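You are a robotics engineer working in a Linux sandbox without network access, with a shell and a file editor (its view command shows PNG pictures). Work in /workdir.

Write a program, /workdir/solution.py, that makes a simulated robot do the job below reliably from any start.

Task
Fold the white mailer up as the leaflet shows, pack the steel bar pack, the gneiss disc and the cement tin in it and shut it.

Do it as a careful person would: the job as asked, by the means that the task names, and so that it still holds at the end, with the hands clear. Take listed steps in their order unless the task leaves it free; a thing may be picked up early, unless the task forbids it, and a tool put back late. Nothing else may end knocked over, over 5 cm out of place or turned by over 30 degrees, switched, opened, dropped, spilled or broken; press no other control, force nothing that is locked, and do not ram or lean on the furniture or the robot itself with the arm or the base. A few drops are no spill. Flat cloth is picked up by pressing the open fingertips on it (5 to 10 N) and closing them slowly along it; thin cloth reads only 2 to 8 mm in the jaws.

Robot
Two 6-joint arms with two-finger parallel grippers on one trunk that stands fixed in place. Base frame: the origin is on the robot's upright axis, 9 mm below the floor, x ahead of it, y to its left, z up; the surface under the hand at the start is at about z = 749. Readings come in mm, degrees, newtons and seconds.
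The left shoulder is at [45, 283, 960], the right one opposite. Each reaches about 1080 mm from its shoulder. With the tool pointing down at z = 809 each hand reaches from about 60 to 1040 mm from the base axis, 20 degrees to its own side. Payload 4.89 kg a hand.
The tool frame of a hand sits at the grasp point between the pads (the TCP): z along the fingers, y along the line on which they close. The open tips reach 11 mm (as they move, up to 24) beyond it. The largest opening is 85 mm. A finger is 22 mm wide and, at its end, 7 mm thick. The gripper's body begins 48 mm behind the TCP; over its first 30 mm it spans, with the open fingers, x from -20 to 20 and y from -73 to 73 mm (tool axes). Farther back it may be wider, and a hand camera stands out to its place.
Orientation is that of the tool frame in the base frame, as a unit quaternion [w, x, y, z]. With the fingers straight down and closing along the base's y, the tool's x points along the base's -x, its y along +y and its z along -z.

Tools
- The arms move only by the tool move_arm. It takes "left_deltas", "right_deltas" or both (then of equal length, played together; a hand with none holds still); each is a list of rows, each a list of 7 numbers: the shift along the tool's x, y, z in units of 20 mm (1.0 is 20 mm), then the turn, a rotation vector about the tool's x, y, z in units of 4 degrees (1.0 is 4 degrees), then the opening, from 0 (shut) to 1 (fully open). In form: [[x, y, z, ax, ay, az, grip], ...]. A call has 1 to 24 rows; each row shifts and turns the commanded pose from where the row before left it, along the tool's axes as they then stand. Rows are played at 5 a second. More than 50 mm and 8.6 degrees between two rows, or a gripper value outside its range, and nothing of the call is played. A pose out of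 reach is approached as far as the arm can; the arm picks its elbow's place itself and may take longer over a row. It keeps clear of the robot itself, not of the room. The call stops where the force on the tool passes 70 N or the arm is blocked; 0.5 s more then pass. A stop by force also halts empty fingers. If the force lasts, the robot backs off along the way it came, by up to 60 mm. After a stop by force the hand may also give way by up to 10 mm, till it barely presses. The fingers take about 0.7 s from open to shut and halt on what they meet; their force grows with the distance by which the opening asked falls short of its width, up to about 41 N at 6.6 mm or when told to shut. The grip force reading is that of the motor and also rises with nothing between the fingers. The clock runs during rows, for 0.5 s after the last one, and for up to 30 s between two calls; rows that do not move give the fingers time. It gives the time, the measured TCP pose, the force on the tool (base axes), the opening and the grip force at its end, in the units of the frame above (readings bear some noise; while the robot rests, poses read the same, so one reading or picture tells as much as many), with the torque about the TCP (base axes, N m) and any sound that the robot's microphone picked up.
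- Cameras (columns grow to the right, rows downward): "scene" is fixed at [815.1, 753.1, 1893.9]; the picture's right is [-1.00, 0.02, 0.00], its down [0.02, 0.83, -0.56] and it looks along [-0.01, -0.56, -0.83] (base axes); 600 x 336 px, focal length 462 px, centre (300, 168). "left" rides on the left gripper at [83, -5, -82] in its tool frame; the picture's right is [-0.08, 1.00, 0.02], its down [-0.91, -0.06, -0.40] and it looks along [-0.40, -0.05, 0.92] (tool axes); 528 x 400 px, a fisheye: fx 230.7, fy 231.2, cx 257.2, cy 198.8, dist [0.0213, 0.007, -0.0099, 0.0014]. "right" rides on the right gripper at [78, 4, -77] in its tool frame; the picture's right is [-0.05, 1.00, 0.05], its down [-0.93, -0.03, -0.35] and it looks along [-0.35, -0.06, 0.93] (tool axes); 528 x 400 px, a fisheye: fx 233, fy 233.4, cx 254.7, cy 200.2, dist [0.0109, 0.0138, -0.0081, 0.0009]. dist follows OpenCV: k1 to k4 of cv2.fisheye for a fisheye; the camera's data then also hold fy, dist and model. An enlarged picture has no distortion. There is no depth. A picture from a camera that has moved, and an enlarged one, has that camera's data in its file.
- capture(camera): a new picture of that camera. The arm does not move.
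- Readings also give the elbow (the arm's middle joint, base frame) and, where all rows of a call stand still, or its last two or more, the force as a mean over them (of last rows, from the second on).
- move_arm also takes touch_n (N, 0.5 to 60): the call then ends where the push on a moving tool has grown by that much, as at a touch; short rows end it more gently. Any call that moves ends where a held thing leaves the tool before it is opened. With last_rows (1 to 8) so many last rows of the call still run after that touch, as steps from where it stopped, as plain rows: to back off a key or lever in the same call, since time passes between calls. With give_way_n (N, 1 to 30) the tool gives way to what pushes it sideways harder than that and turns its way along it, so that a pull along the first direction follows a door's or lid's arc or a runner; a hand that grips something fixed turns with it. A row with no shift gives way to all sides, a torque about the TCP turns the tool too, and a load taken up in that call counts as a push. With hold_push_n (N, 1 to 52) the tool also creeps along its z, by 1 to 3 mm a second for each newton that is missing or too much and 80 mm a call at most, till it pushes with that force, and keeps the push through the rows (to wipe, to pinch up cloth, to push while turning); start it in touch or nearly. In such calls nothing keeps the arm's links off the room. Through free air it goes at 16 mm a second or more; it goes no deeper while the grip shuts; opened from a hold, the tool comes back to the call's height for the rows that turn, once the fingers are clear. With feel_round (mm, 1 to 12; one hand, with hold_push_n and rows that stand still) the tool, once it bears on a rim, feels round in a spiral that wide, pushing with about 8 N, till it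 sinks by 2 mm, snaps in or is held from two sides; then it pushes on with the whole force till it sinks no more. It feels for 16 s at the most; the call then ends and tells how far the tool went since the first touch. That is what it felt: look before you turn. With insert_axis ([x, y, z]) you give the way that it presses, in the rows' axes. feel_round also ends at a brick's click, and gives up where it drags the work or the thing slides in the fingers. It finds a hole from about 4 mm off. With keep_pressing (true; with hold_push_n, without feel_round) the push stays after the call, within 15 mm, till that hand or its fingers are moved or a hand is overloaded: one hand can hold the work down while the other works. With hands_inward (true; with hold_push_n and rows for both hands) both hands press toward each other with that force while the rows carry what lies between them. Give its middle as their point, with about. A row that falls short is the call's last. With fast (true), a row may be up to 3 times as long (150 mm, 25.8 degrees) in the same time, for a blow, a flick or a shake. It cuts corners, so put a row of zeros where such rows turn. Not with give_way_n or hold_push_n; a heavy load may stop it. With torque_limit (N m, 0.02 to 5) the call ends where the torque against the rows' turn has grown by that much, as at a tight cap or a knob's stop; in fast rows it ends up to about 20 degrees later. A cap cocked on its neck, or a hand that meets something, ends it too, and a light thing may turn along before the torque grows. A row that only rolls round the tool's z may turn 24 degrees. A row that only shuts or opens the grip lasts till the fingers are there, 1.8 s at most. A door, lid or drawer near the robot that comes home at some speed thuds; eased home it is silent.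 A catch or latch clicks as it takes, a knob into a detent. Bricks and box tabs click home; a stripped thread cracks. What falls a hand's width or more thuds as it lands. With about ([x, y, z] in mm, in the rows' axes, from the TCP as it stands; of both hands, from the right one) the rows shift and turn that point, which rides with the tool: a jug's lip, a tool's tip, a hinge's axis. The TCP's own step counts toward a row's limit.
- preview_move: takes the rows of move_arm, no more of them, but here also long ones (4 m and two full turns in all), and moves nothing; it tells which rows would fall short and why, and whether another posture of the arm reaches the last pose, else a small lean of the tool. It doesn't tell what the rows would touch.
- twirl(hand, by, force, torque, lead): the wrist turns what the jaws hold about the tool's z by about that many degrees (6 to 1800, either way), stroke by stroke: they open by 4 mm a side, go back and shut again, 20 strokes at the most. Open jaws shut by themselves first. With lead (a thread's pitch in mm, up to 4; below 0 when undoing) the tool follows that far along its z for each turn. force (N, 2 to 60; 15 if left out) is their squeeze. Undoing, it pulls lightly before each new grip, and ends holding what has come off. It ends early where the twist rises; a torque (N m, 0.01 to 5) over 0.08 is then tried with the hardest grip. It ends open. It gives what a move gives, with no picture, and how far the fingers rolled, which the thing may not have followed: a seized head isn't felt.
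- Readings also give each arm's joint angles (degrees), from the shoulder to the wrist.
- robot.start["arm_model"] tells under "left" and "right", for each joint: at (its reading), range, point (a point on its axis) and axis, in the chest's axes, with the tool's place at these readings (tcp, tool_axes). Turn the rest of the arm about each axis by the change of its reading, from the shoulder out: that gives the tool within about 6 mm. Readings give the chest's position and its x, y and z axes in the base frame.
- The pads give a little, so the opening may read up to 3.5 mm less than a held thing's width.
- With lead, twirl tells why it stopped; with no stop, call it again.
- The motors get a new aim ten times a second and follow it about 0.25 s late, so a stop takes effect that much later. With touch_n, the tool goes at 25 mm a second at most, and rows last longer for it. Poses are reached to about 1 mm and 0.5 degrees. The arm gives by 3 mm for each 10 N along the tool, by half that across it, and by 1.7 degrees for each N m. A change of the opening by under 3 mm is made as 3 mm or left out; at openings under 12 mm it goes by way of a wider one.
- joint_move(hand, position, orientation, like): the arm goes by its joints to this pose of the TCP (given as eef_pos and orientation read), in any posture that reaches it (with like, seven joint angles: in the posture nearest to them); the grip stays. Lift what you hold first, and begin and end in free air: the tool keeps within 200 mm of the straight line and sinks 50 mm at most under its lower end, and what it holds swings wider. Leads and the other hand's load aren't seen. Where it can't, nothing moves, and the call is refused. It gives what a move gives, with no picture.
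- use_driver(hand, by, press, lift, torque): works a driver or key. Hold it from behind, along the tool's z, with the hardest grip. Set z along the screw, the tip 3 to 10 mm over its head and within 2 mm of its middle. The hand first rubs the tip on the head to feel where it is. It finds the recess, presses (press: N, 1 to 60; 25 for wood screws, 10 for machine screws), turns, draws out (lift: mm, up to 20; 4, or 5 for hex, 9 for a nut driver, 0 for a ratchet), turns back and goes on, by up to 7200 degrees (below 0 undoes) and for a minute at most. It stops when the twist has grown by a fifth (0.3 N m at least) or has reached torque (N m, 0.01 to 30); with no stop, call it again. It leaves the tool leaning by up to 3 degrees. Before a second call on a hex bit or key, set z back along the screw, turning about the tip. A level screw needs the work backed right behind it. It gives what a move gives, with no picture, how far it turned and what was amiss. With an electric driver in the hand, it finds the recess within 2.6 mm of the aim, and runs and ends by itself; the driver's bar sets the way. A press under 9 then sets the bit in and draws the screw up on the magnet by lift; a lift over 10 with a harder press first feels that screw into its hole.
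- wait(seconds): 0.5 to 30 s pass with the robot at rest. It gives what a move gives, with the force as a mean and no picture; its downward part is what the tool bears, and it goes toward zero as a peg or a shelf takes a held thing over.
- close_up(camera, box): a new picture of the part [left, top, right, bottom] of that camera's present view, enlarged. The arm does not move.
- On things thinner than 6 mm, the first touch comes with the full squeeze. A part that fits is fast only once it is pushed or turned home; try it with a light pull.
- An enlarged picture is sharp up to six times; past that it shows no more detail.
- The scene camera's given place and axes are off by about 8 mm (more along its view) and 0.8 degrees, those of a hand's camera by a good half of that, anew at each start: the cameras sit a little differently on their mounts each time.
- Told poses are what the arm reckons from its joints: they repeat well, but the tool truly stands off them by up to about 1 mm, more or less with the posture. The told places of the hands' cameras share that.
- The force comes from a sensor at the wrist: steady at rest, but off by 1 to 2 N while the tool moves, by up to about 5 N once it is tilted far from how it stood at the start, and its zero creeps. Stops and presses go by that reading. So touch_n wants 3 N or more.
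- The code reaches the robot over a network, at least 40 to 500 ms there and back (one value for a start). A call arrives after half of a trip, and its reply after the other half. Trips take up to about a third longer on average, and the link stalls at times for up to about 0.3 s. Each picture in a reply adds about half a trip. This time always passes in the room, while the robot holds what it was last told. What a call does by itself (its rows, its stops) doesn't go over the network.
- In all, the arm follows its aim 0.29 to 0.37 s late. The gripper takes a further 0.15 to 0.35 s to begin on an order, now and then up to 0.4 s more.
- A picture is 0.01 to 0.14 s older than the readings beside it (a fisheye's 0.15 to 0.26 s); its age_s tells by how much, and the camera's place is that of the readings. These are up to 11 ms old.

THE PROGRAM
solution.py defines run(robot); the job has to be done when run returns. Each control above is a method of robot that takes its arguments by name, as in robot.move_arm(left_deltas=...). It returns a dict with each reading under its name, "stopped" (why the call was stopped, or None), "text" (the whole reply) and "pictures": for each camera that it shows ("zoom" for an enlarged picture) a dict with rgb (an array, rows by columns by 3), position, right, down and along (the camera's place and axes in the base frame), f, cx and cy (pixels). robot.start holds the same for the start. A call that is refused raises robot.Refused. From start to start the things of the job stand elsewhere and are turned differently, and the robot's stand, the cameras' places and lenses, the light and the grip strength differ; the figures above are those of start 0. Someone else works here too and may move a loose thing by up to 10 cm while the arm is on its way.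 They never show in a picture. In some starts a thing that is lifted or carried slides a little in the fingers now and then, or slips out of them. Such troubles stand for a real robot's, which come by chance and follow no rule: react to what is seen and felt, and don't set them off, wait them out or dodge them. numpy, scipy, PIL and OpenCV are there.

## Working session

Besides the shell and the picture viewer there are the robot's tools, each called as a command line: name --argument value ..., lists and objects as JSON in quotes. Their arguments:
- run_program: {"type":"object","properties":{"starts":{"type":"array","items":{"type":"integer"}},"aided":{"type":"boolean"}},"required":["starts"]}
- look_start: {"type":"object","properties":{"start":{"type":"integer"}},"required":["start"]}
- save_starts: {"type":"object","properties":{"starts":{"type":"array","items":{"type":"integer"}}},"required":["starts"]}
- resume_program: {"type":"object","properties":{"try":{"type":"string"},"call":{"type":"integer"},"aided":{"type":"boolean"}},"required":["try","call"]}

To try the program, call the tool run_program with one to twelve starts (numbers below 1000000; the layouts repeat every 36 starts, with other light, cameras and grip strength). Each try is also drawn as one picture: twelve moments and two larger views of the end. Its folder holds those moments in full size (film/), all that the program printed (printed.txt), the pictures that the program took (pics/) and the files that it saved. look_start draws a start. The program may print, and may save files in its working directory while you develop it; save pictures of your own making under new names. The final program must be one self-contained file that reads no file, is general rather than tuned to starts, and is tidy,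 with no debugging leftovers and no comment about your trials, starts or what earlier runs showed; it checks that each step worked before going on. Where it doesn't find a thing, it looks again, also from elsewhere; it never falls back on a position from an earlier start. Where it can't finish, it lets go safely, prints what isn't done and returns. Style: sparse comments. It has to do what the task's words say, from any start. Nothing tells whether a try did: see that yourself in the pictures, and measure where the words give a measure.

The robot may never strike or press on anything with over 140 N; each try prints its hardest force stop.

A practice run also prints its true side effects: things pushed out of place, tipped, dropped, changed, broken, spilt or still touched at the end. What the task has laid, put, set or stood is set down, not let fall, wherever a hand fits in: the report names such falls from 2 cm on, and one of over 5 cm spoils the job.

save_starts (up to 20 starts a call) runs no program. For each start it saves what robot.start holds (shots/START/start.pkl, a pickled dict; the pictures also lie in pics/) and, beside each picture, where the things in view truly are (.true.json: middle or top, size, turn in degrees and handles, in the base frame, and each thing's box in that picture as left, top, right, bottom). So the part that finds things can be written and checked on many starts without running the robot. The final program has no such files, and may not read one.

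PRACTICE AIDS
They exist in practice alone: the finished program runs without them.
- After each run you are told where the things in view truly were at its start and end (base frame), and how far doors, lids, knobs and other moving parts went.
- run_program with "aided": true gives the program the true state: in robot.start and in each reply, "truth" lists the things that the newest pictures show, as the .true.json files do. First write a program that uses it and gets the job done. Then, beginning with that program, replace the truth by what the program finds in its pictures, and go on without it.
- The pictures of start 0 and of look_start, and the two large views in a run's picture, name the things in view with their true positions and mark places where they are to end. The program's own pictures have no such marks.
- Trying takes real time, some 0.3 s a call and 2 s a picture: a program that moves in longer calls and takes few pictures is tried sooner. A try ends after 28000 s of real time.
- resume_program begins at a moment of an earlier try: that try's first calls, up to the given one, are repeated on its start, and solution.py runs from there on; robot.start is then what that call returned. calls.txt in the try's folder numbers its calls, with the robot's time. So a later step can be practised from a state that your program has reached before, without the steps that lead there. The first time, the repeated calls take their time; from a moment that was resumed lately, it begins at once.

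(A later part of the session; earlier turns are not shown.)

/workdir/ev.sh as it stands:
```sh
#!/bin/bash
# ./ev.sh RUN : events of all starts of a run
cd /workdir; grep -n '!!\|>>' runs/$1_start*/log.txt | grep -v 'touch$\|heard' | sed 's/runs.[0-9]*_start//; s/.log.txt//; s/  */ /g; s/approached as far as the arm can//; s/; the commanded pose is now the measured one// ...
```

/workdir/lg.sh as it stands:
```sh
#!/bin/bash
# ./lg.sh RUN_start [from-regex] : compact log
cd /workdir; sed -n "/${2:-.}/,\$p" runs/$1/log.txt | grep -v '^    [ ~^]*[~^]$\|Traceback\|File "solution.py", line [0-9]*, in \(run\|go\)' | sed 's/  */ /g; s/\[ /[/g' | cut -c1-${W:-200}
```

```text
truly, parts that move: white mailer right inner wall turns from 90 (shut) to 0 (open) degrees: -0 at the start, -0 to 119.9 on the way, 87.9 at the end; white mailer right wall top turns from 90 (shut) to 0 (open) degrees: -0 at the start, -0 to 99.3 on the way, 91.4 at the end; white mailer right front ear turns from 90 (shut) to 0 (open) degrees: -0 at the start, -22.6 to 158.8 on the way, 89.5 at the end; white mailer right outer wall turns from 90 (shut) to 0 (open) degrees: -0 at the start, -0 to 90.4 on the way, 89.6 at the end; white mailer right back ear turns from 90 (shut) to 0 (open) degrees: 0 at the start, -17.5 to 156.9 on the way, 89.5 at the end; white mailer right lid wing turns from 90 (shut) to 0 (open) degrees: 0 at the start, 0 to 158.7 on the way, 93.6 at the end; white mailer tuck flap turns from 90 (shut) to 0 (open) degrees: -0 at the start, -0.5 to 109.7 on the way, 88.6 at the end; white mailer lid turns from 90 (shut) to 0 (open) degrees: -0 at the start, -6.1 to 91 on the way, 91 at the end
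done

start 85: the program ran to its end; ended at 58 s after 47 calls; force stops 0; side effects: none; picture: runs/050_start85/film.png
truly, at the start (base frame, mm): white mailer middle [672.0, 128.0, 733.0], turned -131.0 degrees; steel bar pack middle [661.0, -218.0, 740.0], turned 83.0 degrees; white mailer inside top [675.0, 125.0, 735.0], turned -131.0 degrees; gneiss disc middle [947.0, 349.0, 741.0], turned -24.0 degrees; cement tin middle [491.0, -156.0, 741.0], turned 58.0 degrees; white mailer front wall middle [601.0, 188.0, 733.0], turned to 0.0 degrees (shut 90.0, open 0.0); white mailer right inner wall middle [539.0, -28.0, 733.0], turned to 0.0 degrees (shut 90.0, open 0.0); white mailer left front ear middle [685.0, 284.0, 733.0], turned to -0.0 degrees (shut 90.0, open 0.0); white mailer right wall top middle [562.0, -2.0, 733.0], turned to 0.0 degrees (shut 90.0, open 0.0); white mailer right back ear middle [659.0, -29.0, 733.0], turned to 0.0 degrees (shut 90.0, open 0.0); white mailer right outer wall middle [584.0, 25.0, 733.0], turned to 0.0 degrees (shut 90.0, open 0.0); white mailer right lid wing middle [738.0, -81.0, 733.0], turned to 0.0 degrees (shut 90.0, open 0.0); white mailer right front ear middle [519.0, 90.0, 733.0], turned to -0.0 degrees (shut 90.0, open 0.0); white mailer left outer wall middle [760.0, 230.0, 733.0], turned to 0.0 degrees (shut 90.0, open 0.0); white mailer left wall top middle [782.0, 257.0, 733.0], turned to 0.0 degrees (shut 90.0, open 0.0); white mailer left inner wall middle [805.0, 283.0, 733.0], turned to 0.0 degrees (shut 90.0, open 0.0)
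truly, at the end (base frame, mm): white mailer middle [672.0, 128.0, 733.0], turned -131.0 degrees; steel bar pack middle [661.0, -218.0, 740.0], turned 83.0 degrees; white mailer inside top [675.0, 125.0, 735.0], turned -131.0 degrees; gneiss disc middle [947.0, 349.0, 741.0], turned -24.0 degrees; cement tin middle [491.0, -156.0, 741.0], turned 58.0 degrees; white mailer right back ear middle [659.0, -29.0, 733.0], turned to 0.0 degrees (shut 90.0, open 0.0); white mailer right lid wing middle [738.0, -81.0, 733.0], turned to 0.0 degrees (shut 90.0, open 0.0); white mailer left front ear middle [685.0, 284.0, 733.0], turned to -0.0 degrees (shut 90.0, open 0.0); white mailer back wall middle [743.0, 67.0, 733.0], turned to -0.0 degrees (shut 90.0, open 0.0); white mailer lid middle [812.0, 8.0, 733.0], turned to -0.0 degrees (shut 90.0, open 0.0); white mailer right outer wall middle [584.0, 25.0, 733.0], turned to 0.0 degrees (shut 90.0, open 0.0); white mailer right wall top middle [562.0, -2.0, 733.0], turned to 0.0 degrees (shut 90.0, open 0.0); white mailer right inner wall middle [539.0, -28.0, 733.0], turned to 0.0 degrees (shut 90.0, open 0.0); white mailer tuck flap middle [879.0, -49.0, 733.0], turned to -0.0 degrees (shut 90.0, open 0.0); white mailer front wall middle [601.0, 188.0, 733.0], turned to 0.0 degrees (shut 90.0, open 0.0); white mailer left outer wall middle [760.0, 230.0, 733.0], turned to 0.0 degrees (shut 90.0, open 0.0)
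truly, parts that move: white mailer front wall turns from 90 (shut) to 0 (open) degrees: 0 at the start, 0 to 0 on the way, 0 at the end; white mailer right inner wall turns from 90 (shut) to 0 (open) degrees: 0 at the start, 0 to 0 on the way, 0 at the end; white mailer left front ear turns from 90 (shut) to 0 (open) degrees: -0 at the start, -0 to -0 on the way, -0 at the end; white mailer right wall top turns from 90 (shut) to 0 (open) degrees: 0 at the start, 0 to 0 on the way, 0 at the end; white mailer right back ear turns from 90 (shut) to 0 (open) degrees: 0 at the start, 0 to 0 on the way, 0 at the end; white mailer right outer wall turns from 90 (shut) to 0 (open) degrees: 0 at the start, 0 to 0 on the way, 0 at the end; white mailer right lid wing turns from 90 (shut) to 0 (open) degrees: 0 at the start, 0 to 0 on the way, 0 at the end; white mailer right front ear turns from 90 (shut) to 0 (open) degrees: -0 at the start, -0 to -0 on the way, -0 at the end
FAILED finding the mailer and the things the steel bar pack was not found

start 87: the program ran to its end; ended at 58 s after 47 calls; force stops 0; side effects: none; picture: runs/050_start87/film.png
truly, at the start (base frame, mm): white mailer middle [589.0, 433.0, 746.0], turned -104.0 degrees; steel bar pack middle [587.0, -38.0, 753.0], turned -166.0 degrees; white mailer inside top [593.0, 432.0, 747.0], turned -104.0 degrees; gneiss disc middle [490.0, 122.0, 753.0], turned -80.0 degrees; cement tin middle [638.0, 715.0, 753.0], turned 20.0 degrees; white mailer right inner wall middle [538.0, 236.0, 746.0], turned to 0.0 degrees (shut 90.0, open 0.0); white mailer front wall middle [499.0, 456.0, 746.0], turned to 0.0 degrees (shut 90.0, open 0.0); white mailer right wall top middle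 [546.0, 269.0, 746.0], turned to 0.0 degrees (shut 90.0, open 0.0); white mailer left front ear middle [532.0, 580.0, 746.0], turned to -0.0 degrees (shut 90.0, open 0.0); white mailer right front ear middle [468.0, 333.0, 746.0], turned to -0.0 degrees (shut 90.0, open 0.0); white mailer right outer wall middle [555.0, 303.0, 746.0], turned to 0.0 degrees (shut 90.0, open 0.0); white mailer right back ear middle [646.0, 287.0, 746.0], turned to 0.0 degrees (shut 90.0, open 0.0); white mailer left outer wall middle [622.0, 564.0, 746.0], turned to 0.0 degrees (shut 90.0, open 0.0); white mailer left wall top middle [631.0, 598.0, 746.0], turned to 0.0 degrees (shut 90.0, open 0.0); white mailer left inner wall middle [639.0, 631.0, 746.0], turned to 0.0 degrees (shut 90.0, open 0.0); white mailer right lid wing middle [740.0, 275.0, 746.0], turned to 0.0 degrees (shut 90.0, open 0.0)
truly, at the end (base frame, mm): white mailer middle [589.0, 433.0, 746.0], turned -104.0 degrees; steel bar pack middle [587.0, -38.0, 753.0], turned -166.0 degrees; white mailer inside top [593.0, 432.0, 747.0], turned -104.0 degrees; gneiss disc middle [490.0, 122.0, 753.0], turned -80.0 degrees; cement tin middle [638.0, 715.0, 753.0], turned 20.0 degrees; leaflet middle [1046.0, 301.0, 877.0], turned -103.0 degrees; white mailer right lid wing middle [740.0, 275.0, 746.0], turned to 0.0 degrees (shut 90.0, open 0.0); white mailer tuck flap middle [852.0, 366.0, 746.0], turned to -0.0 degrees (shut 90.0, open 0.0); white mailer lid middle [767.0, 387.0, 746.0], turned to -0.0 degrees (shut 90.0, open 0.0); white mailer right back ear middle [646.0, 287.0, 746.0], turned to 0.0 degrees (shut 90.0, open 0.0); white mailer back wall middle [679.0, 410.0, 746.0], turned to -0.0 degrees (shut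 90.0, open 0.0); white mailer left lid wing middle [797.0, 499.0, 746.0], turned to 0.0 degrees (shut 90.0, open 0.0)
truly, parts that move: white mailer right inner wall turns from 90 (shut) to 0 (open) degrees: 0 at the start, 0 to 0 on the way, 0 at the end; white mailer front wall turns from 90 (shut) to 0 (open) degrees: 0 at the start, 0 to 0 on the way, 0 at the end; white mailer right wall top turns from 90 (shut) to 0 (open) degrees: 0 at the start, 0 to 0 on the way, 0 at the end; white mailer left front ear turns from 90 (shut) to 0 (open) degrees: -0 at the start, -0 to -0 on the way, -0 at the end; white mailer right front ear turns from 90 (shut) to 0 (open) degrees: -0 at the start, -0 to -0 on the way, -0 at the end; white mailer right outer wall turns from 90 (shut) to 0 (open) degrees: 0 at the start, 0 to 0 on the way, 0 at the end; white mailer right back ear turns from 90 (shut) to 0 (open) degrees: 0 at the start, 0 to 0 on the way, 0 at the end; white mailer left outer wall turns from 90 (shut) to 0 (open) degrees: 0 at the start, 0 to 0 on the way, 0 at the end
FAILED finding the mailer and the things the steel bar pack was not found

start 88: the program ran to its end; ended at 741 s after 390 calls; force stops 0; side effects: none; picture: runs/050_start88/film.png
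truly, at the start (base frame, mm): white mailer middle [691.0, 150.0, 749.0], turned -134.0 degrees; steel bar pack middle [917.0, 438.0, 755.0], turned 73.0 degrees; white mailer inside top [694.0, 147.0, 750.0], turned -134.0 degrees; gneiss disc middle [605.0, -244.0, 756.0], turned -90.0 degrees; cement tin middle [499.0, -34.0, 757.0], turned -27.0 degrees; white mailer left front ear middle [712.0, 306.0, 749.0], turned to -0.0 degrees (shut 90.0, open 0.0); white mailer front wall middle [624.0, 214.0, 749.0], turned to 0.0 degrees (shut 90.0, open 0.0); white mailer right lid wing middle [745.0, -61.0, 749.0], turned to 0.0 degrees (shut 90.0, open 0.0); white mailer right back ear middle [669.0, -5.0, 749.0], turned to 0.0 degrees (shut 90.0, open 0.0); white mailer left outer wall middle [784.0, 248.0, 749.0], turned to 0.0 degrees (shut 90.0, open 0.0); white mailer right inner wall middle [550.0, 2.0, 749.0], turned to 0.0 degrees (shut 90.0, open 0.0); white mailer right front ear middle [536.0, 121.0, 749.0], turned to -0.0 degrees (shut 90.0, open 0.0); white mailer left wall top middle [808.0, 273.0, 749.0], turned to 0.0 degrees (shut 90.0, open 0.0); white mailer right wall top middle [573.0, 27.0, 749.0], turned to 0.0 degrees (shut 90.0, open 0.0); white mailer left inner wall middle [832.0, 298.0, 749.0], turned to 0.0 degrees (shut 90.0, open 0.0); white mailer right outer wall middle [597.0, 52.0, 749.0], turned to 0.0 degrees (shut 90.0, open 0.0)
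truly, at the end (base frame, mm): white mailer left wall top middle [717.0, 232.0, 812.0], turned to 86.7 degrees (shut 90.0, open 0.0); white mailer right wall top middle [623.0, 56.0, 812.0], turned to 88.2 degrees (shut 90.0, open 0.0); white mailer left outer wall middle [719.0, 235.0, 780.0], turned to 89.6 degrees (shut 90.0, open 0.0); white mailer right outer wall middle [621.0, 53.0, 780.0], turned to 89.6 degrees (shut 90.0, open 0.0); white mailer left inner wall middle [716.0, 229.0, 781.0], turned to 92.7 degrees (shut 90.0, open 0.0); white mailer left lid wing middle [713.0, 223.0, 786.0], turned to 94.1 degrees (shut 90.0, open 0.0); white mailer right inner wall middle [625.0, 59.0, 781.0], turned to 91.2 degrees (shut 90.0, open 0.0); white mailer right lid wing middle [628.0, 64.0, 786.0], turned to 93.6 degrees (shut 90.0, open 0.0); white mailer lid middle [671.0, 144.0, 809.0], turned to 91.1 degrees (shut 90.0, open 0.0); white mailer front wall middle [616.0, 173.0, 780.0], turned to 89.2 degrees (shut 90.0, open 0.0); white mailer tuck flap middle [618.0, 172.0, 779.0], turned to 88.5 degrees (shut 90.0, open 0.0); white mailer back wall middle [724.0, 115.0, 780.0], turned to 91.1 degrees (shut 90.0, open 0.0)
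truly, parts that move: white mailer left front ear turns from 90 (shut) to 0 (open) degrees: -0 at the start, -17.9 to 159.4 on the way, 89.5 at the end; white mailer front wall turns from 90 (shut) to 0 (open) degrees: 0 at the start, -4.2 to 142.8 on the way, 89.2 at the end; white mailer right lid wing turns from 90 (shut) to 0 (open) degrees: 0 at the start, 0 to 159 on the way, 93.6 at the end; white mailer right back ear turns from 90 (shut) to 0 (open) degrees: 0 at the start, -13.8 to 155.5 on the way, 89.5 at the end; white mailer left outer wall turns from 90 (shut) to 0 (open) degrees: 0 at the start, 0 to 90.4 on the way, 89.6 at the end; white mailer right inner wall turns from 90 (shut) to 0 (open) degrees: 0 at the start, 0 to 120.2 on the way, 91.2 at the end; white mailer right front ear turns from 90 (shut) to 0 (open) degrees: -0 at the start, -17.9 to 159.2 on the way, 89.6 at the end; white mailer left wall top turns from 90 (shut) to 0 (open) degrees: 0 at the start, 0 to 99 on the way, 86.7 at the end
done

start 90: the program ran to its end; ended at 843 s after 385 calls; force stops 0; side effects: none; picture: runs/050_start90/film.png
truly, at the start (base frame, mm): white mailer middle [717.0, 263.0, 747.0], turned -119.0 degrees; steel bar pack middle [930.0, 464.0, 754.0], turned 3.0 degrees; white mailer inside top [721.0, 261.0, 749.0], turned -119.0 degrees; gneiss disc middle [427.0, -134.0, 755.0], turned 87.0 degrees; cement tin middle [502.0, -10.0, 754.0], turned 62.0 degrees; white mailer left front ear middle [699.0, 419.0, 747.0], turned to -0.0 degrees (shut 90.0, open 0.0); white mailer front wall middle [636.0, 308.0, 747.0], turned to 0.0 degrees (shut 90.0, open 0.0); white mailer right inner wall middle [618.0, 84.0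, 747.0], turned to 0.0 degrees (shut 90.0, open 0.0); white mailer right wall top middle [635.0, 114.0, 747.0], turned to 0.0 degrees (shut 90.0, open 0.0); white mailer left outer wall middle [783.0, 381.0, 747.0], turned to 0.0 degrees (shut 90.0, open 0.0); white mailer left wall top middle [800.0, 411.0, 747.0], turned to 0.0 degrees (shut 90.0, open 0.0); white mailer right outer wall middle [652.0, 145.0, 747.0], turned to 0.0 degrees (shut 90.0, open 0.0); white mailer right front ear middle [575.0, 196.0, 747.0], turned to -0.0 degrees (shut 90.0, open 0.0); white mailer left inner wall middle [816.0, 441.0, 747.0], turned to 0.0 degrees (shut 90.0, open 0.0); white mailer right back ear middle [735.0, 107.0, 747.0], turned to 0.0 degrees (shut 90.0, open 0.0); white mailer right lid wing middle [823.0, 72.0, 747.0], turned to 0.0 degrees (shut 90.0, open 0.0)
truly, at the end (base frame, mm): white mailer right wall top middle [578.0, 97.0, 810.0], turned to 90.6 degrees (shut 90.0, open 0.0); white mailer left wall top middle [654.0, 282.0, 811.0], turned to 86.2 degrees (shut 90.0, open 0.0); white mailer right outer wall middle [577.0, 94.0, 779.0], turned to 89.6 degrees (shut 90.0, open 0.0); white mailer left outer wall middle [655.0, 285.0, 779.0], turned to 89.6 degrees (shut 90.0, open 0.0); white mailer right inner wall middle [580.0, 100.0, 779.0], turned to 88.8 degrees (shut 90.0, open 0.0); white mailer right lid wing middle [582.0, 106.0, 785.0], turned to 94.8 degrees (shut 90.0, open 0.0); white mailer left inner wall middle [653.0, 279.0, 780.0], turned to 93.1 degrees (shut 90.0, open 0.0); white mailer left lid wing middle [650.0, 272.0, 785.0], turned to 95.4 degrees (shut 90.0, open 0.0); white mailer lid middle [617.0, 189.0, 808.0], turned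 to 91.2 degrees (shut 90.0, open 0.0); white mailer front wall middle [559.0, 213.0, 779.0], turned to 89.3 degrees (shut 90.0, open 0.0); white mailer back wall middle [673.0, 166.0, 779.0], turned to 91.0 degrees (shut 90.0, open 0.0)
truly, parts that move: white mailer left front ear turns from 90 (shut) to 0 (open) degrees: -0 at the start, -14.5 to 159.9 on the way, 89.5 at the end; white mailer front wall turns from 90 (shut) to 0 (open) degrees: 0 at the start, -4.2 to 141.8 on the way, 89.3 at the end; white mailer right inner wall turns from 90 (shut) to 0 (open) degrees: 0 at the start, 0 to 112.8 on the way, 88.8 at the end; white mailer right wall top turns from 90 (shut) to 0 (open) degrees: 0 at the start, 0 to 99.7 on the way, 90.6 at the end; white mailer left outer wall turns from 90 (shut) to 0 (open) degrees: 0 at the start, 0 to 90.4 on the way, 89.6 at the end; white mailer left wall top turns from 90 (shut) to 0 (open) degrees: 0 at the start, 0 to 99.2 on the way, 86.2 at the end; white mailer right outer wall turns from 90 (shut) to 0 (open) degrees: 0 at the start, 0 to 90.5 on the way, 89.6 at the end; white mailer right front ear turns from 90 (shut) to 0 (open) degrees: -0 at the start, -14.5 to 158.6 on the way, 89.6 at the end
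done

start 91: the program ran to its end; ended at 790 s after 405 calls; force stops 0; side effects: none; picture: runs/050_start91/film.png
truly, at the start (base frame, mm): white mailer middle [706.0, 98.0, 742.0], turned -92.0 degrees; steel bar pack middle [904.0, 420.0, 749.0], turned 169.0 degrees; white mailer inside top [710.0, 98.0, 743.0], turned -92.0 degrees; gneiss disc middle [520.0, -2.0, 750.0], turned 46.0 degrees; cement tin middle [600.0, -174.0, 750.0], turned -125.0 degrees; white mailer right inner wall middle [698.0, -106.0, 742.0], turned to 0.0 degrees (shut 90.0, open 0.0); white mailer right wall top middle [699.0, -72.0, 742.0], turned to 0.0 degrees (shut 90.0, open 0.0); white mailer right front ear middle [609.0, -25.0, 742.0], turned to -0.0 degrees (shut 90.0, open 0.0); white mailer left front ear middle [620.0, 229.0, 742.0], turned to -0.0 degrees (shut 90.0, open 0.0); white mailer right outer wall middle [701.0, -37.0, 742.0], turned to 0.0 degrees (shut 90.0, open 0.0); white mailer left inner wall middle [715.0, 302.0, 742.0], turned to 0.0 degrees (shut 90.0, open 0.0); white mailer left wall top middle [714.0, 268.0, 742.0], turned to 0.0 degrees (shut 90.0, open 0.0); white mailer left outer wall middle [712.0, 233.0, 742.0], turned to 0.0 degrees (shut 90.0, open 0.0); white mailer right back ear middle [792.0, -33.0, 742.0], turned to 0.0 degrees (shut 90.0, open 0.0); white mailer front wall middle [614.0, 102.0, 742.0], turned to 0.0 degrees (shut 90.0, open 0.0); white mailer left back ear middle [803.0, 221.0, 742.0], turned to 0.0 degrees (shut 90.0, open 0.0)
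truly, at the end (base frame, mm): white mailer right wall top middle [629.0, 43.0, 805.0], turned to 85.8 degrees (shut 90.0, open 0.0); white mailer left wall top middle [729.0, 217.0, 805.0], turned to 88.6 degrees (shut 90.0, open 0.0); white mailer right outer wall middle [627.0, 40.0, 773.0], turned to 89.6 degrees (shut 90.0, open 0.0); white mailer left outer wall middle [730.0, 220.0, 773.0], turned to 89.6 degrees (shut 90.0, open 0.0); white mailer right inner wall middle [630.0, 46.0, 774.0], turned to 93.5 degrees (shut 90.0, open 0.0); white mailer left inner wall middle [727.0, 213.0, 774.0], turned to 90.7 degrees (shut 90.0, open 0.0); white mailer left lid wing middle [724.0, 208.0, 779.0], turned to 94.7 degrees (shut 90.0, open 0.0); white mailer right lid wing middle [634.0, 52.0, 779.0], turned to 95.7 degrees (shut 90.0, open 0.0); white mailer lid middle [679.0, 130.0, 802.0], turned to 91.0 degrees (shut 90.0, open 0.0); white mailer front wall middle [625.0, 161.0, 773.0], turned to 89.2 degrees (shut 90.0, open 0.0); white mailer tuck flap middle [628.0, 159.0, 772.0], turned to 88.6 degrees (shut 90.0, open 0.0); white mailer back wall middle [731.0, 100.0, 773.0], turned to 91.2 degrees (shut 90.0, open 0.0)
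truly, parts that move: white mailer right inner wall turns from 90 (shut) to 0 (open) degrees: 0 at the start, 0 to 119.6 on the way, 93.5 at the end; white mailer right wall top turns from 90 (shut) to 0 (open) degrees: 0 at the start, 0 to 99.4 on the way, 85.8 at the end; white mailer right front ear turns from 90 (shut) to 0 (open) degrees: -0 at the start, -23.3 to 158.2 on the way, 89.6 at the end; white mailer left front ear turns from 90 (shut) to 0 (open) degrees: -0 at the start, -23.3 to 163.1 on the way, 89.5 at the end; white mailer right outer wall turns from 90 (shut) to 0 (open) degrees: 0 at the start, 0 to 90.4 on the way, 89.6 at the end; white mailer left inner wall turns from 90 (shut) to 0 (open) degrees: 0 at the start, 0 to 111.2 on the way, 90.7 at the end; white mailer left wall top turns from 90 (shut) to 0 (open) degrees: 0 at the start, 0 to 97.3 on the way, 88.6 at the end; white mailer left outer wall turns from 90 (shut) to 0 (open) degrees: 0 at the start, 0 to 90.5 on the way, 89.6 at the end
done

start 53: the program ran to its end; ended at 961 s after 468 calls; force stops 0; side effects: none; picture: runs/050_start53/film.png
truly, at the start (base frame, mm): white mailer middle [697.0, 30.0, 732.0], turned -153.0 degrees; steel bar pack middle [611.0, -215.0, 739.0], turned -164.0 degrees; white mailer inside top [699.0, 26.0, 734.0], turned -153.0 degrees; gneiss disc middle [428.0, -126.0, 739.0], turned -86.0 degrees; cement tin middle [1094.0, 265.0, 740.0], turned 60.0 degrees; white mailer right lid wing middle [680.0, -188.0, 732.0], turned to 0.0 degrees (shut 90.0, open 0.0); white mailer right back ear middle [626.0, -110.0, 732.0], turned to 0.0 degrees (shut 90.0, open 0.0); white mailer lid middle [782.0, -134.0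, 732.0], turned to -0.0 degrees (shut 90.0, open 0.0); white mailer tuck flap middle [822.0, -212.0, 732.0], turned to -0.0 degrees (shut 90.0, open 0.0); white mailer left front ear middle [768.0, 170.0, 732.0], turned to -0.0 degrees (shut 90.0, open 0.0); white mailer back wall middle [740.0, -53.0, 732.0], turned to -0.0 degrees (shut 90.0, open 0.0); white mailer right outer wall middle [577.0, -32.0, 732.0], turned to 0.0 degrees (shut 90.0, open 0.0); white mailer front wall middle [655.0, 112.0, 732.0], turned to 0.0 degrees (shut 90.0, open 0.0); white mailer right wall top middle [546.0, -48.0, 732.0], turned to 0.0 degrees (shut 90.0, open 0.0); white mailer right inner wall middle [516.0, -64.0, 732.0], turned to 0.0 degrees (shut 90.0, open 0.0); white mailer left outer wall middle [817.0, 92.0, 732.0], turned to 0.0 degrees (shut 90.0, open 0.0)
truly, at the end (base frame, mm): white mailer left wall top middle [700.0, 134.0, 795.0], turned to 86.4 degrees (shut 90.0, open 0.0); white mailer right wall top middle [588.0, -32.0, 795.0], turned to 87.4 degrees (shut 90.0, open 0.0); white mailer left outer wall middle [702.0, 137.0, 764.0], turned to 89.6 degrees (shut 90.0, open 0.0); white mailer right outer wall middle [586.0, -35.0, 764.0], turned to 89.6 degrees (shut 90.0, open 0.0); white mailer left inner wall middle [698.0, 131.0, 765.0], turned to 92.9 degrees (shut 90.0, open 0.0); white mailer left lid wing middle [694.0, 125.0, 770.0], turned to 96.2 degrees (shut 90.0, open 0.0); white mailer right inner wall middle [590.0, -29.0, 765.0], turned to 92.0 degrees (shut 90.0, open 0.0); white mailer right lid wing middle [594.0, -24.0, 770.0], turned to 95.3 degrees (shut 90.0, open 0.0); white mailer lid middle [644.0, 51.0, 793.0], turned to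 91.1 degrees (shut 90.0, open 0.0); white mailer front wall middle [593.0, 86.0, 763.0], turned to 89.3 degrees (shut 90.0, open 0.0); white mailer tuck flap middle [595.0, 84.0, 762.0], turned to 88.5 degrees (shut 90.0, open 0.0); white mailer back wall middle [695.0, 17.0, 764.0], turned to 91.1 degrees (shut 90.0, open 0.0)
truly, parts that move: white mailer right lid wing turns from 90 (shut) to 0 (open) degrees: 0 at the start, 0 to 161.5 on the way, 95.3 at the end; white mailer right back ear turns from 90 (shut) to 0 (open) degrees: 0 at the start, -16.6 to 155 on the way, 89.5 at the end; white mailer lid turns from 90 (shut) to 0 (open) degrees: -0 at the start, -4.9 to 91.1 on the way, 91.1 at the end; white mailer tuck flap turns from 90 (shut) to 0 (open) degrees: -0 at the start, -0.5 to 108.3 on the way, 88.5 at the end; white mailer left front ear turns from 90 (shut) to 0 (open) degrees: -0 at the start, -18.4 to 161.7 on the way, 89.5 at the end; white mailer back wall turns from 90 (shut) to 0 (open) degrees: -0 at the start, -0 to 142.3 on the way, 91.1 at the end; white mailer right outer wall turns from 90 (shut) to 0 (open) degrees: 0 at the start, 0 to 90.4 on the way, 89.6 at the end; white mailer front wall turns from 90 (shut) to 0 (open) degrees: 0 at the start, -4.3 to 143 on the way, 89.3 at the end
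done
```

```bash
cd /workdir; ./ev.sh 050 | grep -v 'LEFT\|out of reach' ; W=190 ./lg.sh 050_start80 '^-- 16' | sed 's/ [lr]\(iw\|ow\|wt\)=[0-9]*//g; s/l\[-10[^r]*r\[/r[/'; for s in 85 87; do W=100 ./lg.sh 050_start$s | grep 'spot'; done
```

```text
53:144:!! failed: a thing slipped from the fingers
-- 16 creasing the lid
405 776.5 rim held r[221 -72 170] e1 w0 F[0 1 0] box [-1 -2 0 0] bw=90 fw=90 llw=97 rlw=94 tf=49
409 787.2 lid 84 r[16 -31 77] e1 w0 F[-1 1 2] box [-1 -4 -2 0] fw=90 llw=96 l=83 rlw=94 tf=48
 fits 0.63 0.63 {'lid': 51, 'flap': 50}
 fits 0.63 0.63 {'lid': 51, 'flap': 50}
418 801.9 inspected l[-217 -72 171] e1 w0 F[0 0 -1] r[222 -60 170] e1 w0 F[1 1 1] box [-1 -1 0 0] bw=91 fw=90 llw=96 l=50 rlw=94 tf=48
== state 17 call 418
-- 17 shutting the lid
420 811.6 rim held r[222 -61 170] e1 w0 F[0 0 0] box [-1 -1 0 0] bw=91 fw=90 llw=96 l=50 rlw=94 tf=48
422 818.2 straddle r[15 -42 132] e1 w70 F[0 1 1] box [-2 0 0 0] bw=91 fw=90 llw=96 l=50 rlw=94 tf=48
423 819.5 tuck 56 66 r[16 -46 111] e1 w71 F[1 -1 1] box [-2 0 0 0] bw=91 fw=90 llw=96 l=57 rlw=94 tf=61
424 820.7 tuck 55 82 r[16 -37 105] e1 w71 F[-1 -2 1] box [-2 0 0 0] bw=90 fw=90 llw=96 l=57 rlw=94 tf=76
425 821.9 tuck 53 98 r[16 -24 100] e1 w71 F[0 -3 2] box [-2 0 0 0] bw=89 fw=90 llw=96 l=56 rlw=94 tf=92
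426 823.2 tuck 53 116 r[16 -11 93] e2 w71 F[-1 -3 2] box [-1 1 0 0] bw=89 fw=90 llw=96 l=55 rlw=94 tf=110
427 824.4 tuck 62 116 r[16 -13 83] e1 w71 F[1 -2 2] box [-1 1 0 0] bw=89 fw=90 llw=96 l=62 rlw=94 tf=112
428 826.2 tuck 68 111 r[16 -17 78] e1 w71 F[-2 2 2] box [-1 1 0 0] bw=91 fw=90 llw=96 l=64 rlw=94 tf=112
 >> 429 stopped in row 2 (right hand): the held thing left the tool; the commanded pose is now the measured one
429 827.9 over r[16 -35 74] e0 w70 F[0 1 1] box [-1 -1 0 0] bw=91 fw=90 llw=96 l=80 rlw=94 tf=98
430 829.7 near l[-110 0 62] e3 w86 F[0 -6 22] r[14 -67 73] e5 w71 F[1 8 8] box [0 -8 -4 0] bw=91 fw=90 llw=96 l=83 rlw=94 tf=96
 >> 431 touch
431 831.1 home l[-110 0 62] e0 w86 F[0 -6 23] r[14 -68 74] e0 w70 F[0 2 3] box [0 -8 -4 0] bw=91 fw=90 llw=96 l=83 rlw=94 tf=96
 ~~ drift right [-2.5 -0.3 2.2] 1.04
 ~~ drift left [1.2 -0.9 -0.2] 0.53
 fits 0.76 0.76 {'lid': 86, 'flap': 105}
 fits 0.79 0.79 {'lid': 86, 'flap': 59}
440 845.4 inspected l[-214 -82 170] e2 w0 F[0 0 0] r[223 -41 168] e0 w0 F[-1 0 1] box [-1 -1 1 0] fw=90 llw=96 l=83 rlw=94 tf=96
== state 18 call 440
441 845.4 end l[-214 -82 170] e2 w0 F[0 0 0] r[223 -41 168] e0 w0 F[-1 0 1] box [-1 -1 1 0] bw=91 fw=90 llw=96 l=83 rlw=94 tf=96
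 spot steel bar pack []
 spot steel bar pack []
 spot steel bar pack []
 spot steel bar pack []
 spot steel bar pack []
 spot steel bar pack []
```

```bash
cd /workdir && sed -n '22,$p' src/30_eyes.py; sed -n '1,86p' src/32_table.py
```

```text
def grid(T, xs, ys, step):
    """Points in the xy plane of a frame: rows go along y, columns along x."""
    x, y = np.meshgrid(np.arange(*xs, step), np.arange(*ys, step))
    return apply(T, np.stack([x, y, 0 * x], -1))


def finger_shapes(opening):
    """Points that enclose each finger's pad and links, in the tool frame."""
    half, tip = opening / 2, tip_length(opening)
    pad = [(11, half, tip), (11, half + 10, tip), (11, half, tip - 45), (11, half + 13, tip - 45)]
    links = [(18, half, tip - 40), (18, half + 28, tip - 48), (20, 62, -63), (20, 0, -48), (35, 50, -80), (35, 0, -80)]
    return [np.concatenate([np.multiply(part, (x, y, 1)) for x in (-1, 0, 1)]) for part in (pad, links) for y in (-1, 1)]


class View:
    """A hand camera's picture. Its mount holds how far the camera truly sits off its told place."""

    def __init__(self, picture, side, mount, hand, opening):
        self.lens, self.side, self.mount = picture, side, mount
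        self.told = frame(picture["position"], np.column_stack([picture[k] for k in ("right", "down", "along")]))
        self.rgb = np.float32(picture["rgb"])
        hidden = np.ones(self.rgb.shape[:2], np.uint8)
        cv2.circle(hidden, (round(picture["cx"]), round(picture["cy"])), round(1.08 * picture["f"]), 0, -1)
        for part in finger_shapes(opening):
            hull = cv2.convexHull(np.int32(self.pixels(apply(hand, part))))
            cv2.fillConvexPoly(hidden, hull, 1)
            cv2.polylines(hidden, [hull], True, 1, 16)
        self.rgb[hidden > 0] = np.nan

    def pose(self, mount=None):
        mount = self.mount if mount is None else mount
        return self.told @ frame(mount[:3], turn(mount[3:], 1))

    def pixels(self, points, mount=None):
        lens = self.lens
        x, y, z = np.moveaxis(apply(np.linalg.inv(self.pose(mount)), points), -1, 0)
        r = np.hypot(x, y) + 1e-9
        angle = np.minimum(np.arctan2(r, z), 1.5)
        scale = angle * np.polyval([*lens["dist"][::-1], 1], angle ** 2) / r
        return np.stack([lens["cx"] + lens["f"] * x * scale, lens["cy"] + lens["fy"] * y * scale], -1)

    def cast(self, points, height):
        """Where the lines of sight through the points are at that height."""
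        eye = self.pose()[:3, 3]
        return eye + (points - eye) * (height - eye[2]) / (points[..., 2:] - eye[2])

    def colours(self, points):
        """The colours at a two-dimensional array of points; NaN where they are not seen."""
        at = np.float32(self.pixels(points))
        return cv2.remap(self.rgb, at[..., 0], at[..., 1], cv2.INTER_LINEAR, borderValue=(np.nan,) * 3)


def blank_outline(spacing=7.0):
    """Points on the flat blank's outline, each with the outward normal there."""
    outlines = [np.float32(panel[3]) for panel in PANELS.values()]

    def clear(point):
        return all(cv2.pointPolygonTest(outline, tuple(map(float, point)), True) < -5 for outline in outlines)
    samples = []
    for outline in outlines:
        for a, b in zip(outline, np.roll(outline, -1, 0)):
            count = int(round(np.linalg.norm(b - a) / spacing))
            normal = unit([b[1] - a[1], a[0] - b[0]])
            samples += [(*p, CARD, *normal, 0) for p in a + np.outer((np.arange(count) + 0.5) / max(count, 1), b - a)
                        if clear(p + 6 * normal) and not (abs(p[0]) > END_X - 0.1 and 16 < abs(p[1]) < 48)]
    return np.reshape(samples, (-1, 2, 3))


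OUTLINE = blank_outline()


def search_outline(views, around, reach, yaws, step=5.0):
    """The frame within reach of another, turned by one of the yaws, where the blank's outline fits best."""
    half = int(np.ceil(np.abs(OUTLINE[:, 0, :2]).max() * 1.1 / step))
    size = (int(reach / step) + half) * step
    cells = grid(around, (-size, size + 1), (-size, size + 1), step)
    field = 0
    for view in views:
        slope = np.stack(np.gradient(blurred(brightness(view.colours(cells)), 1.2))[::-1], -1)
        field = field - np.nan_to_num(slope / (np.linalg.norm(slope, axis=-1, keepdims=True) + 0.02))
    fits = []
    for yaw in yaws:
        points, normals = np.moveaxis(OUTLINE @ turn(Z, yaw).T, 1, 0)
        template = np.zeros((2 * half + 1, 2 * half + 1, 2), np.float32)
        column, row = np.clip(np.round(points[:, :2] / step).astype(int) + half, 0, 2 * half).T
        np.add.at(template, (row, column), normals[:, :2])
        _, score, _, at = cv2.minMaxLoc(cv2.matchTemplate(np.float32(field), template, cv2.TM_CCORR))
        fits.append((score, *((vec(*at) + half) * step - size), 0, yaw))
    return around @ flat_frame(*max(fits)[1:])


class Sighting:
    """Where a view shows the edges that an outline, laid in a frame, leads one to expect."""

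    def __init__(self, view, T, outline, reach, feature=brightness, least=0.08):
        points, normals = apply(T, outline[:, 0]), outline[:, 1] @ T[:3, :3].T
        at = view.pixels(points)
        along = unit(view.pixels(points + np.cross(Z, normals)) - at + 1e-9)
        across = along[:, ::-1] * (1, -1)
        scale = ((view.pixels(points + normals) - at) * across).sum(-1)
        across *= np.sign(scale)[:, None]
        offsets = np.arange(-24, 24.1, 0.25)
        lines = np.float32(at[:, None] + offsets[:, None] * across[:, None])
        rgb = cv2.remap(view.rgb, lines[..., 0], lines[..., 1], cv2.INTER_LINEAR, borderValue=(np.nan,) * 3)
        level = np.exp(feature(rgb))
        drop = np.nan_to_num(-ndimage.gaussian_filter1d(level, 4, order=1, truncate=3))
        drop[abs(offsets) > np.maximum(reach * abs(scale), 2)[:, None]] = 0
        rows, best = np.arange(len(at)), np.clip(drop.argmax(1), 1, len(offsets) - 2)
        self.visible = np.isfinite(level[:, abs(offsets) < 5]).all(1)
        found = (15 * drop[rows, best] > least * level[rows, best]) & (drop[rows, best - 1] > 0) & (drop[rows, best + 1] > 0)
        found &= self.visible
        self.view, self.points, self.pixels, self.across = view, outline[found, 0], lines[rows, best][found], across[found]

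    def misses(self, T, mount=None):
        return ((self.view.pixels(apply(T, self.points), mount) - self.pixels) * self.across).sum(-1)


def settle(views, T, outline, reaches=(12, 5, 3), **edge):
    """Slides and turns a frame till its outline lies on the edges seen. Also gives the share that agrees."""
    for reach in reaches:
        seen = [Sighting(view, T, outline, reach, **edge) for view in views]

        def misses(p):
            return np.concatenate([s.misses(T @ flat_frame(p[0], p[1], 0, p[2])) for s in seen] + [p / 20])
        fit = least_squares(misses, np.zeros(3), loss="cauchy", f_scale=0.3 + reach / 8)
        T = T @ flat_frame(*fit.x[:2], 0, fit.x[2])
    return T, (abs(fit.fun[:-3]) < 2).sum() / max(sum(s.visible.sum() for s in seen), len(outline) / 2)


def calibrate(views, T, height_spread):
    """Fits the flat blank's frame and both cameras' mounts to all the views of it."""
    mounts = {view.side: view.mount for view in views}
    height = T[2, 3]
    for reach in (20, 10, 5, 3):
        seen = [Sighting(view, T, OUTLINE, reach) for view in views]

        def misses(p):
            trial = dict(zip(mounts, p[4:].reshape(-1, 6)))
            pixels = np.concatenate([s.misses(T @ flat_frame(*p[:4]), trial[s.view.side]) for s in seen])
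            return np.r_[pixels / (1 + (pixels / (0.3 + reach / 8)) ** 2) ** 0.35, (T[2, 3] + p[2] - height) / height_spread,
                         (p[4:].reshape(-1, 6) / (4, 4, 4, 0.4, 0.4, 0.4)).ravel()]
        p = least_squares(misses, np.concatenate([np.zeros(4), *mounts.values()]), max_nfev=15).x
        T = T @ flat_frame(*p[:4])
        for mount, value in zip(mounts.values(), p[4:].reshape(-1, 6)):
            mount[:] = value
    return T


def flat_blank_distances():
    """Distances from the flat blank, on a grid of 1 mm with the box frame's origin in its middle."""
    outside_blank = np.ones((1001, 1001), np.uint8)
    for panel in PANELS.values():
        cv2.fillPoly(outside_blank, [np.int32(np.round(panel[3])) + 500], 0)
    return cv2.distanceTransform(outside_blank, cv2.DIST_L2, 5)


BLANK_DISTANCES = flat_blank_distances()


def off_blank(blank, points):
    at = np.clip(np.round(apply(np.linalg.inv(blank), points)).astype(int) + 500, 0, 1000)
    return BLANK_DISTANCES[at[..., 1], at[..., 0]]


def seen_mean(layers):
    """The mean over those views that see a cell; 0 where none does."""
    return np.nansum(layers, 0) / np.maximum(np.isfinite(layers).sum(0), 1)


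class Table:
    """Its frame lies at the right end of the near edge, with x along that edge and y away from the robot."""

    STEP = 5.0

    def __init__(self, views, blank):
        centre = apply(blank, BLANK_MIDDLE)
        cells = grid(frame(centre), (-950, 950), (-950, 950), self.STEP)
        beside = np.where(off_blank(blank, cells) > 8, 1, np.nan)
        slopes = []
        for view in views:
            slope = np.stack(np.gradient(blurred(greenness(view.colours(cells)) * beside, 1.5))[::-1], -1)
            slopes.append(slope / (np.linalg.norm(slope, axis=-1, keepdims=True) + 0.01))
        offsets, field = (cells - centre)[..., :2].reshape(-1, 2), seen_mean(slopes).reshape(-1, 2)
        strong = np.linalg.norm(field, axis=1) > 0.25
        offsets, field = offsets[strong], field[strong]

        def border(inward, farthest):
            normal = vec(cos(inward), sin(inward))
            votes = np.histogram(-offsets @ normal, np.arange(30, farthest, self.STEP), weights=(field @ normal) ** 3)[0]
            votes = ndimage.gaussian_filter1d(votes, 1.5)
            return votes.max(), 30 + self.STEP * (votes.argmax() + 0.5), inward
        _, depth, inward = max(border(a, 500) for a in np.arange(-70, 30, 0.5))
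        right, left = (border(inward + a, 900)[1] for a in (90, -90))
        self.frame, self.length = flat_frame(*centre, inward - 90) @ frame((right, -depth, 0)), right + left
        self.cells = grid(self.frame, (-self.length, 0), (0, 900), self.STEP)
        self.room = self.room_from_obstacles(views, blank)

    def room_from_obstacles(self, views, blank):
        """Each cell's distance from the leaflet and from whatever else is large and is not the table's top."""
        beside = off_blank(blank, self.cells) > 12
        bare = []
        for view in views:
            rgb = view.colours(self.cells)
            green, light = blurred(greenness(rgb), 2), blurred(brightness(rgb), 2)
            sample = beside & np.isfinite(green) & (np.arange(len(green)) * self.STEP < 450)[:, None]
            if sample.sum() > 500:
                plain = (green > np.median(green[sample]) - 0.04) & (light < np.median(light[sample]) + 0.35)
                bare.append(np.where(np.isfinite(green), plain, np.nan))
        taken = ndimage.binary_opening(beside & (seen_mean(bare) < 0.3), np.ones((21, 21)))
        return ndimage.distance_transform_edt(~taken) * self.STEP

    def local(self, points):
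        return apply(np.linalg.inv(self.frame), points)

    def bears(self, point):
        u, v, _ = self.local(point)
        return min(-u, v) > 12

    def refine_edge(self, views, blank):
        u = self.local(blank[:3, 3])[0] + np.arange(-420, 420, 7.0)
        edge = np.array([[(x, 0, 0), -Y] for x in u[u < -20]])
        edge = edge[off_blank(blank, apply(self.frame, edge[:, 0])) > 14]
        above = [view for view in views if self.local(view.told[:3, 3])[1] > 0]
        found, agreed = settle(above, self.frame, edge, (25, 10, 5), feature=greenness, least=0.02)
        log("   edge agreed", round(agreed, 2))
        if agreed > 0.5:
            self.frame = found @ frame(-self.local(found[:3, 3])[0] * X)


# ---------------------------------------------------------------- the things to pack

PACK, DISC, TIN = "steel bar pack", "gneiss disc", "cement tin"
```

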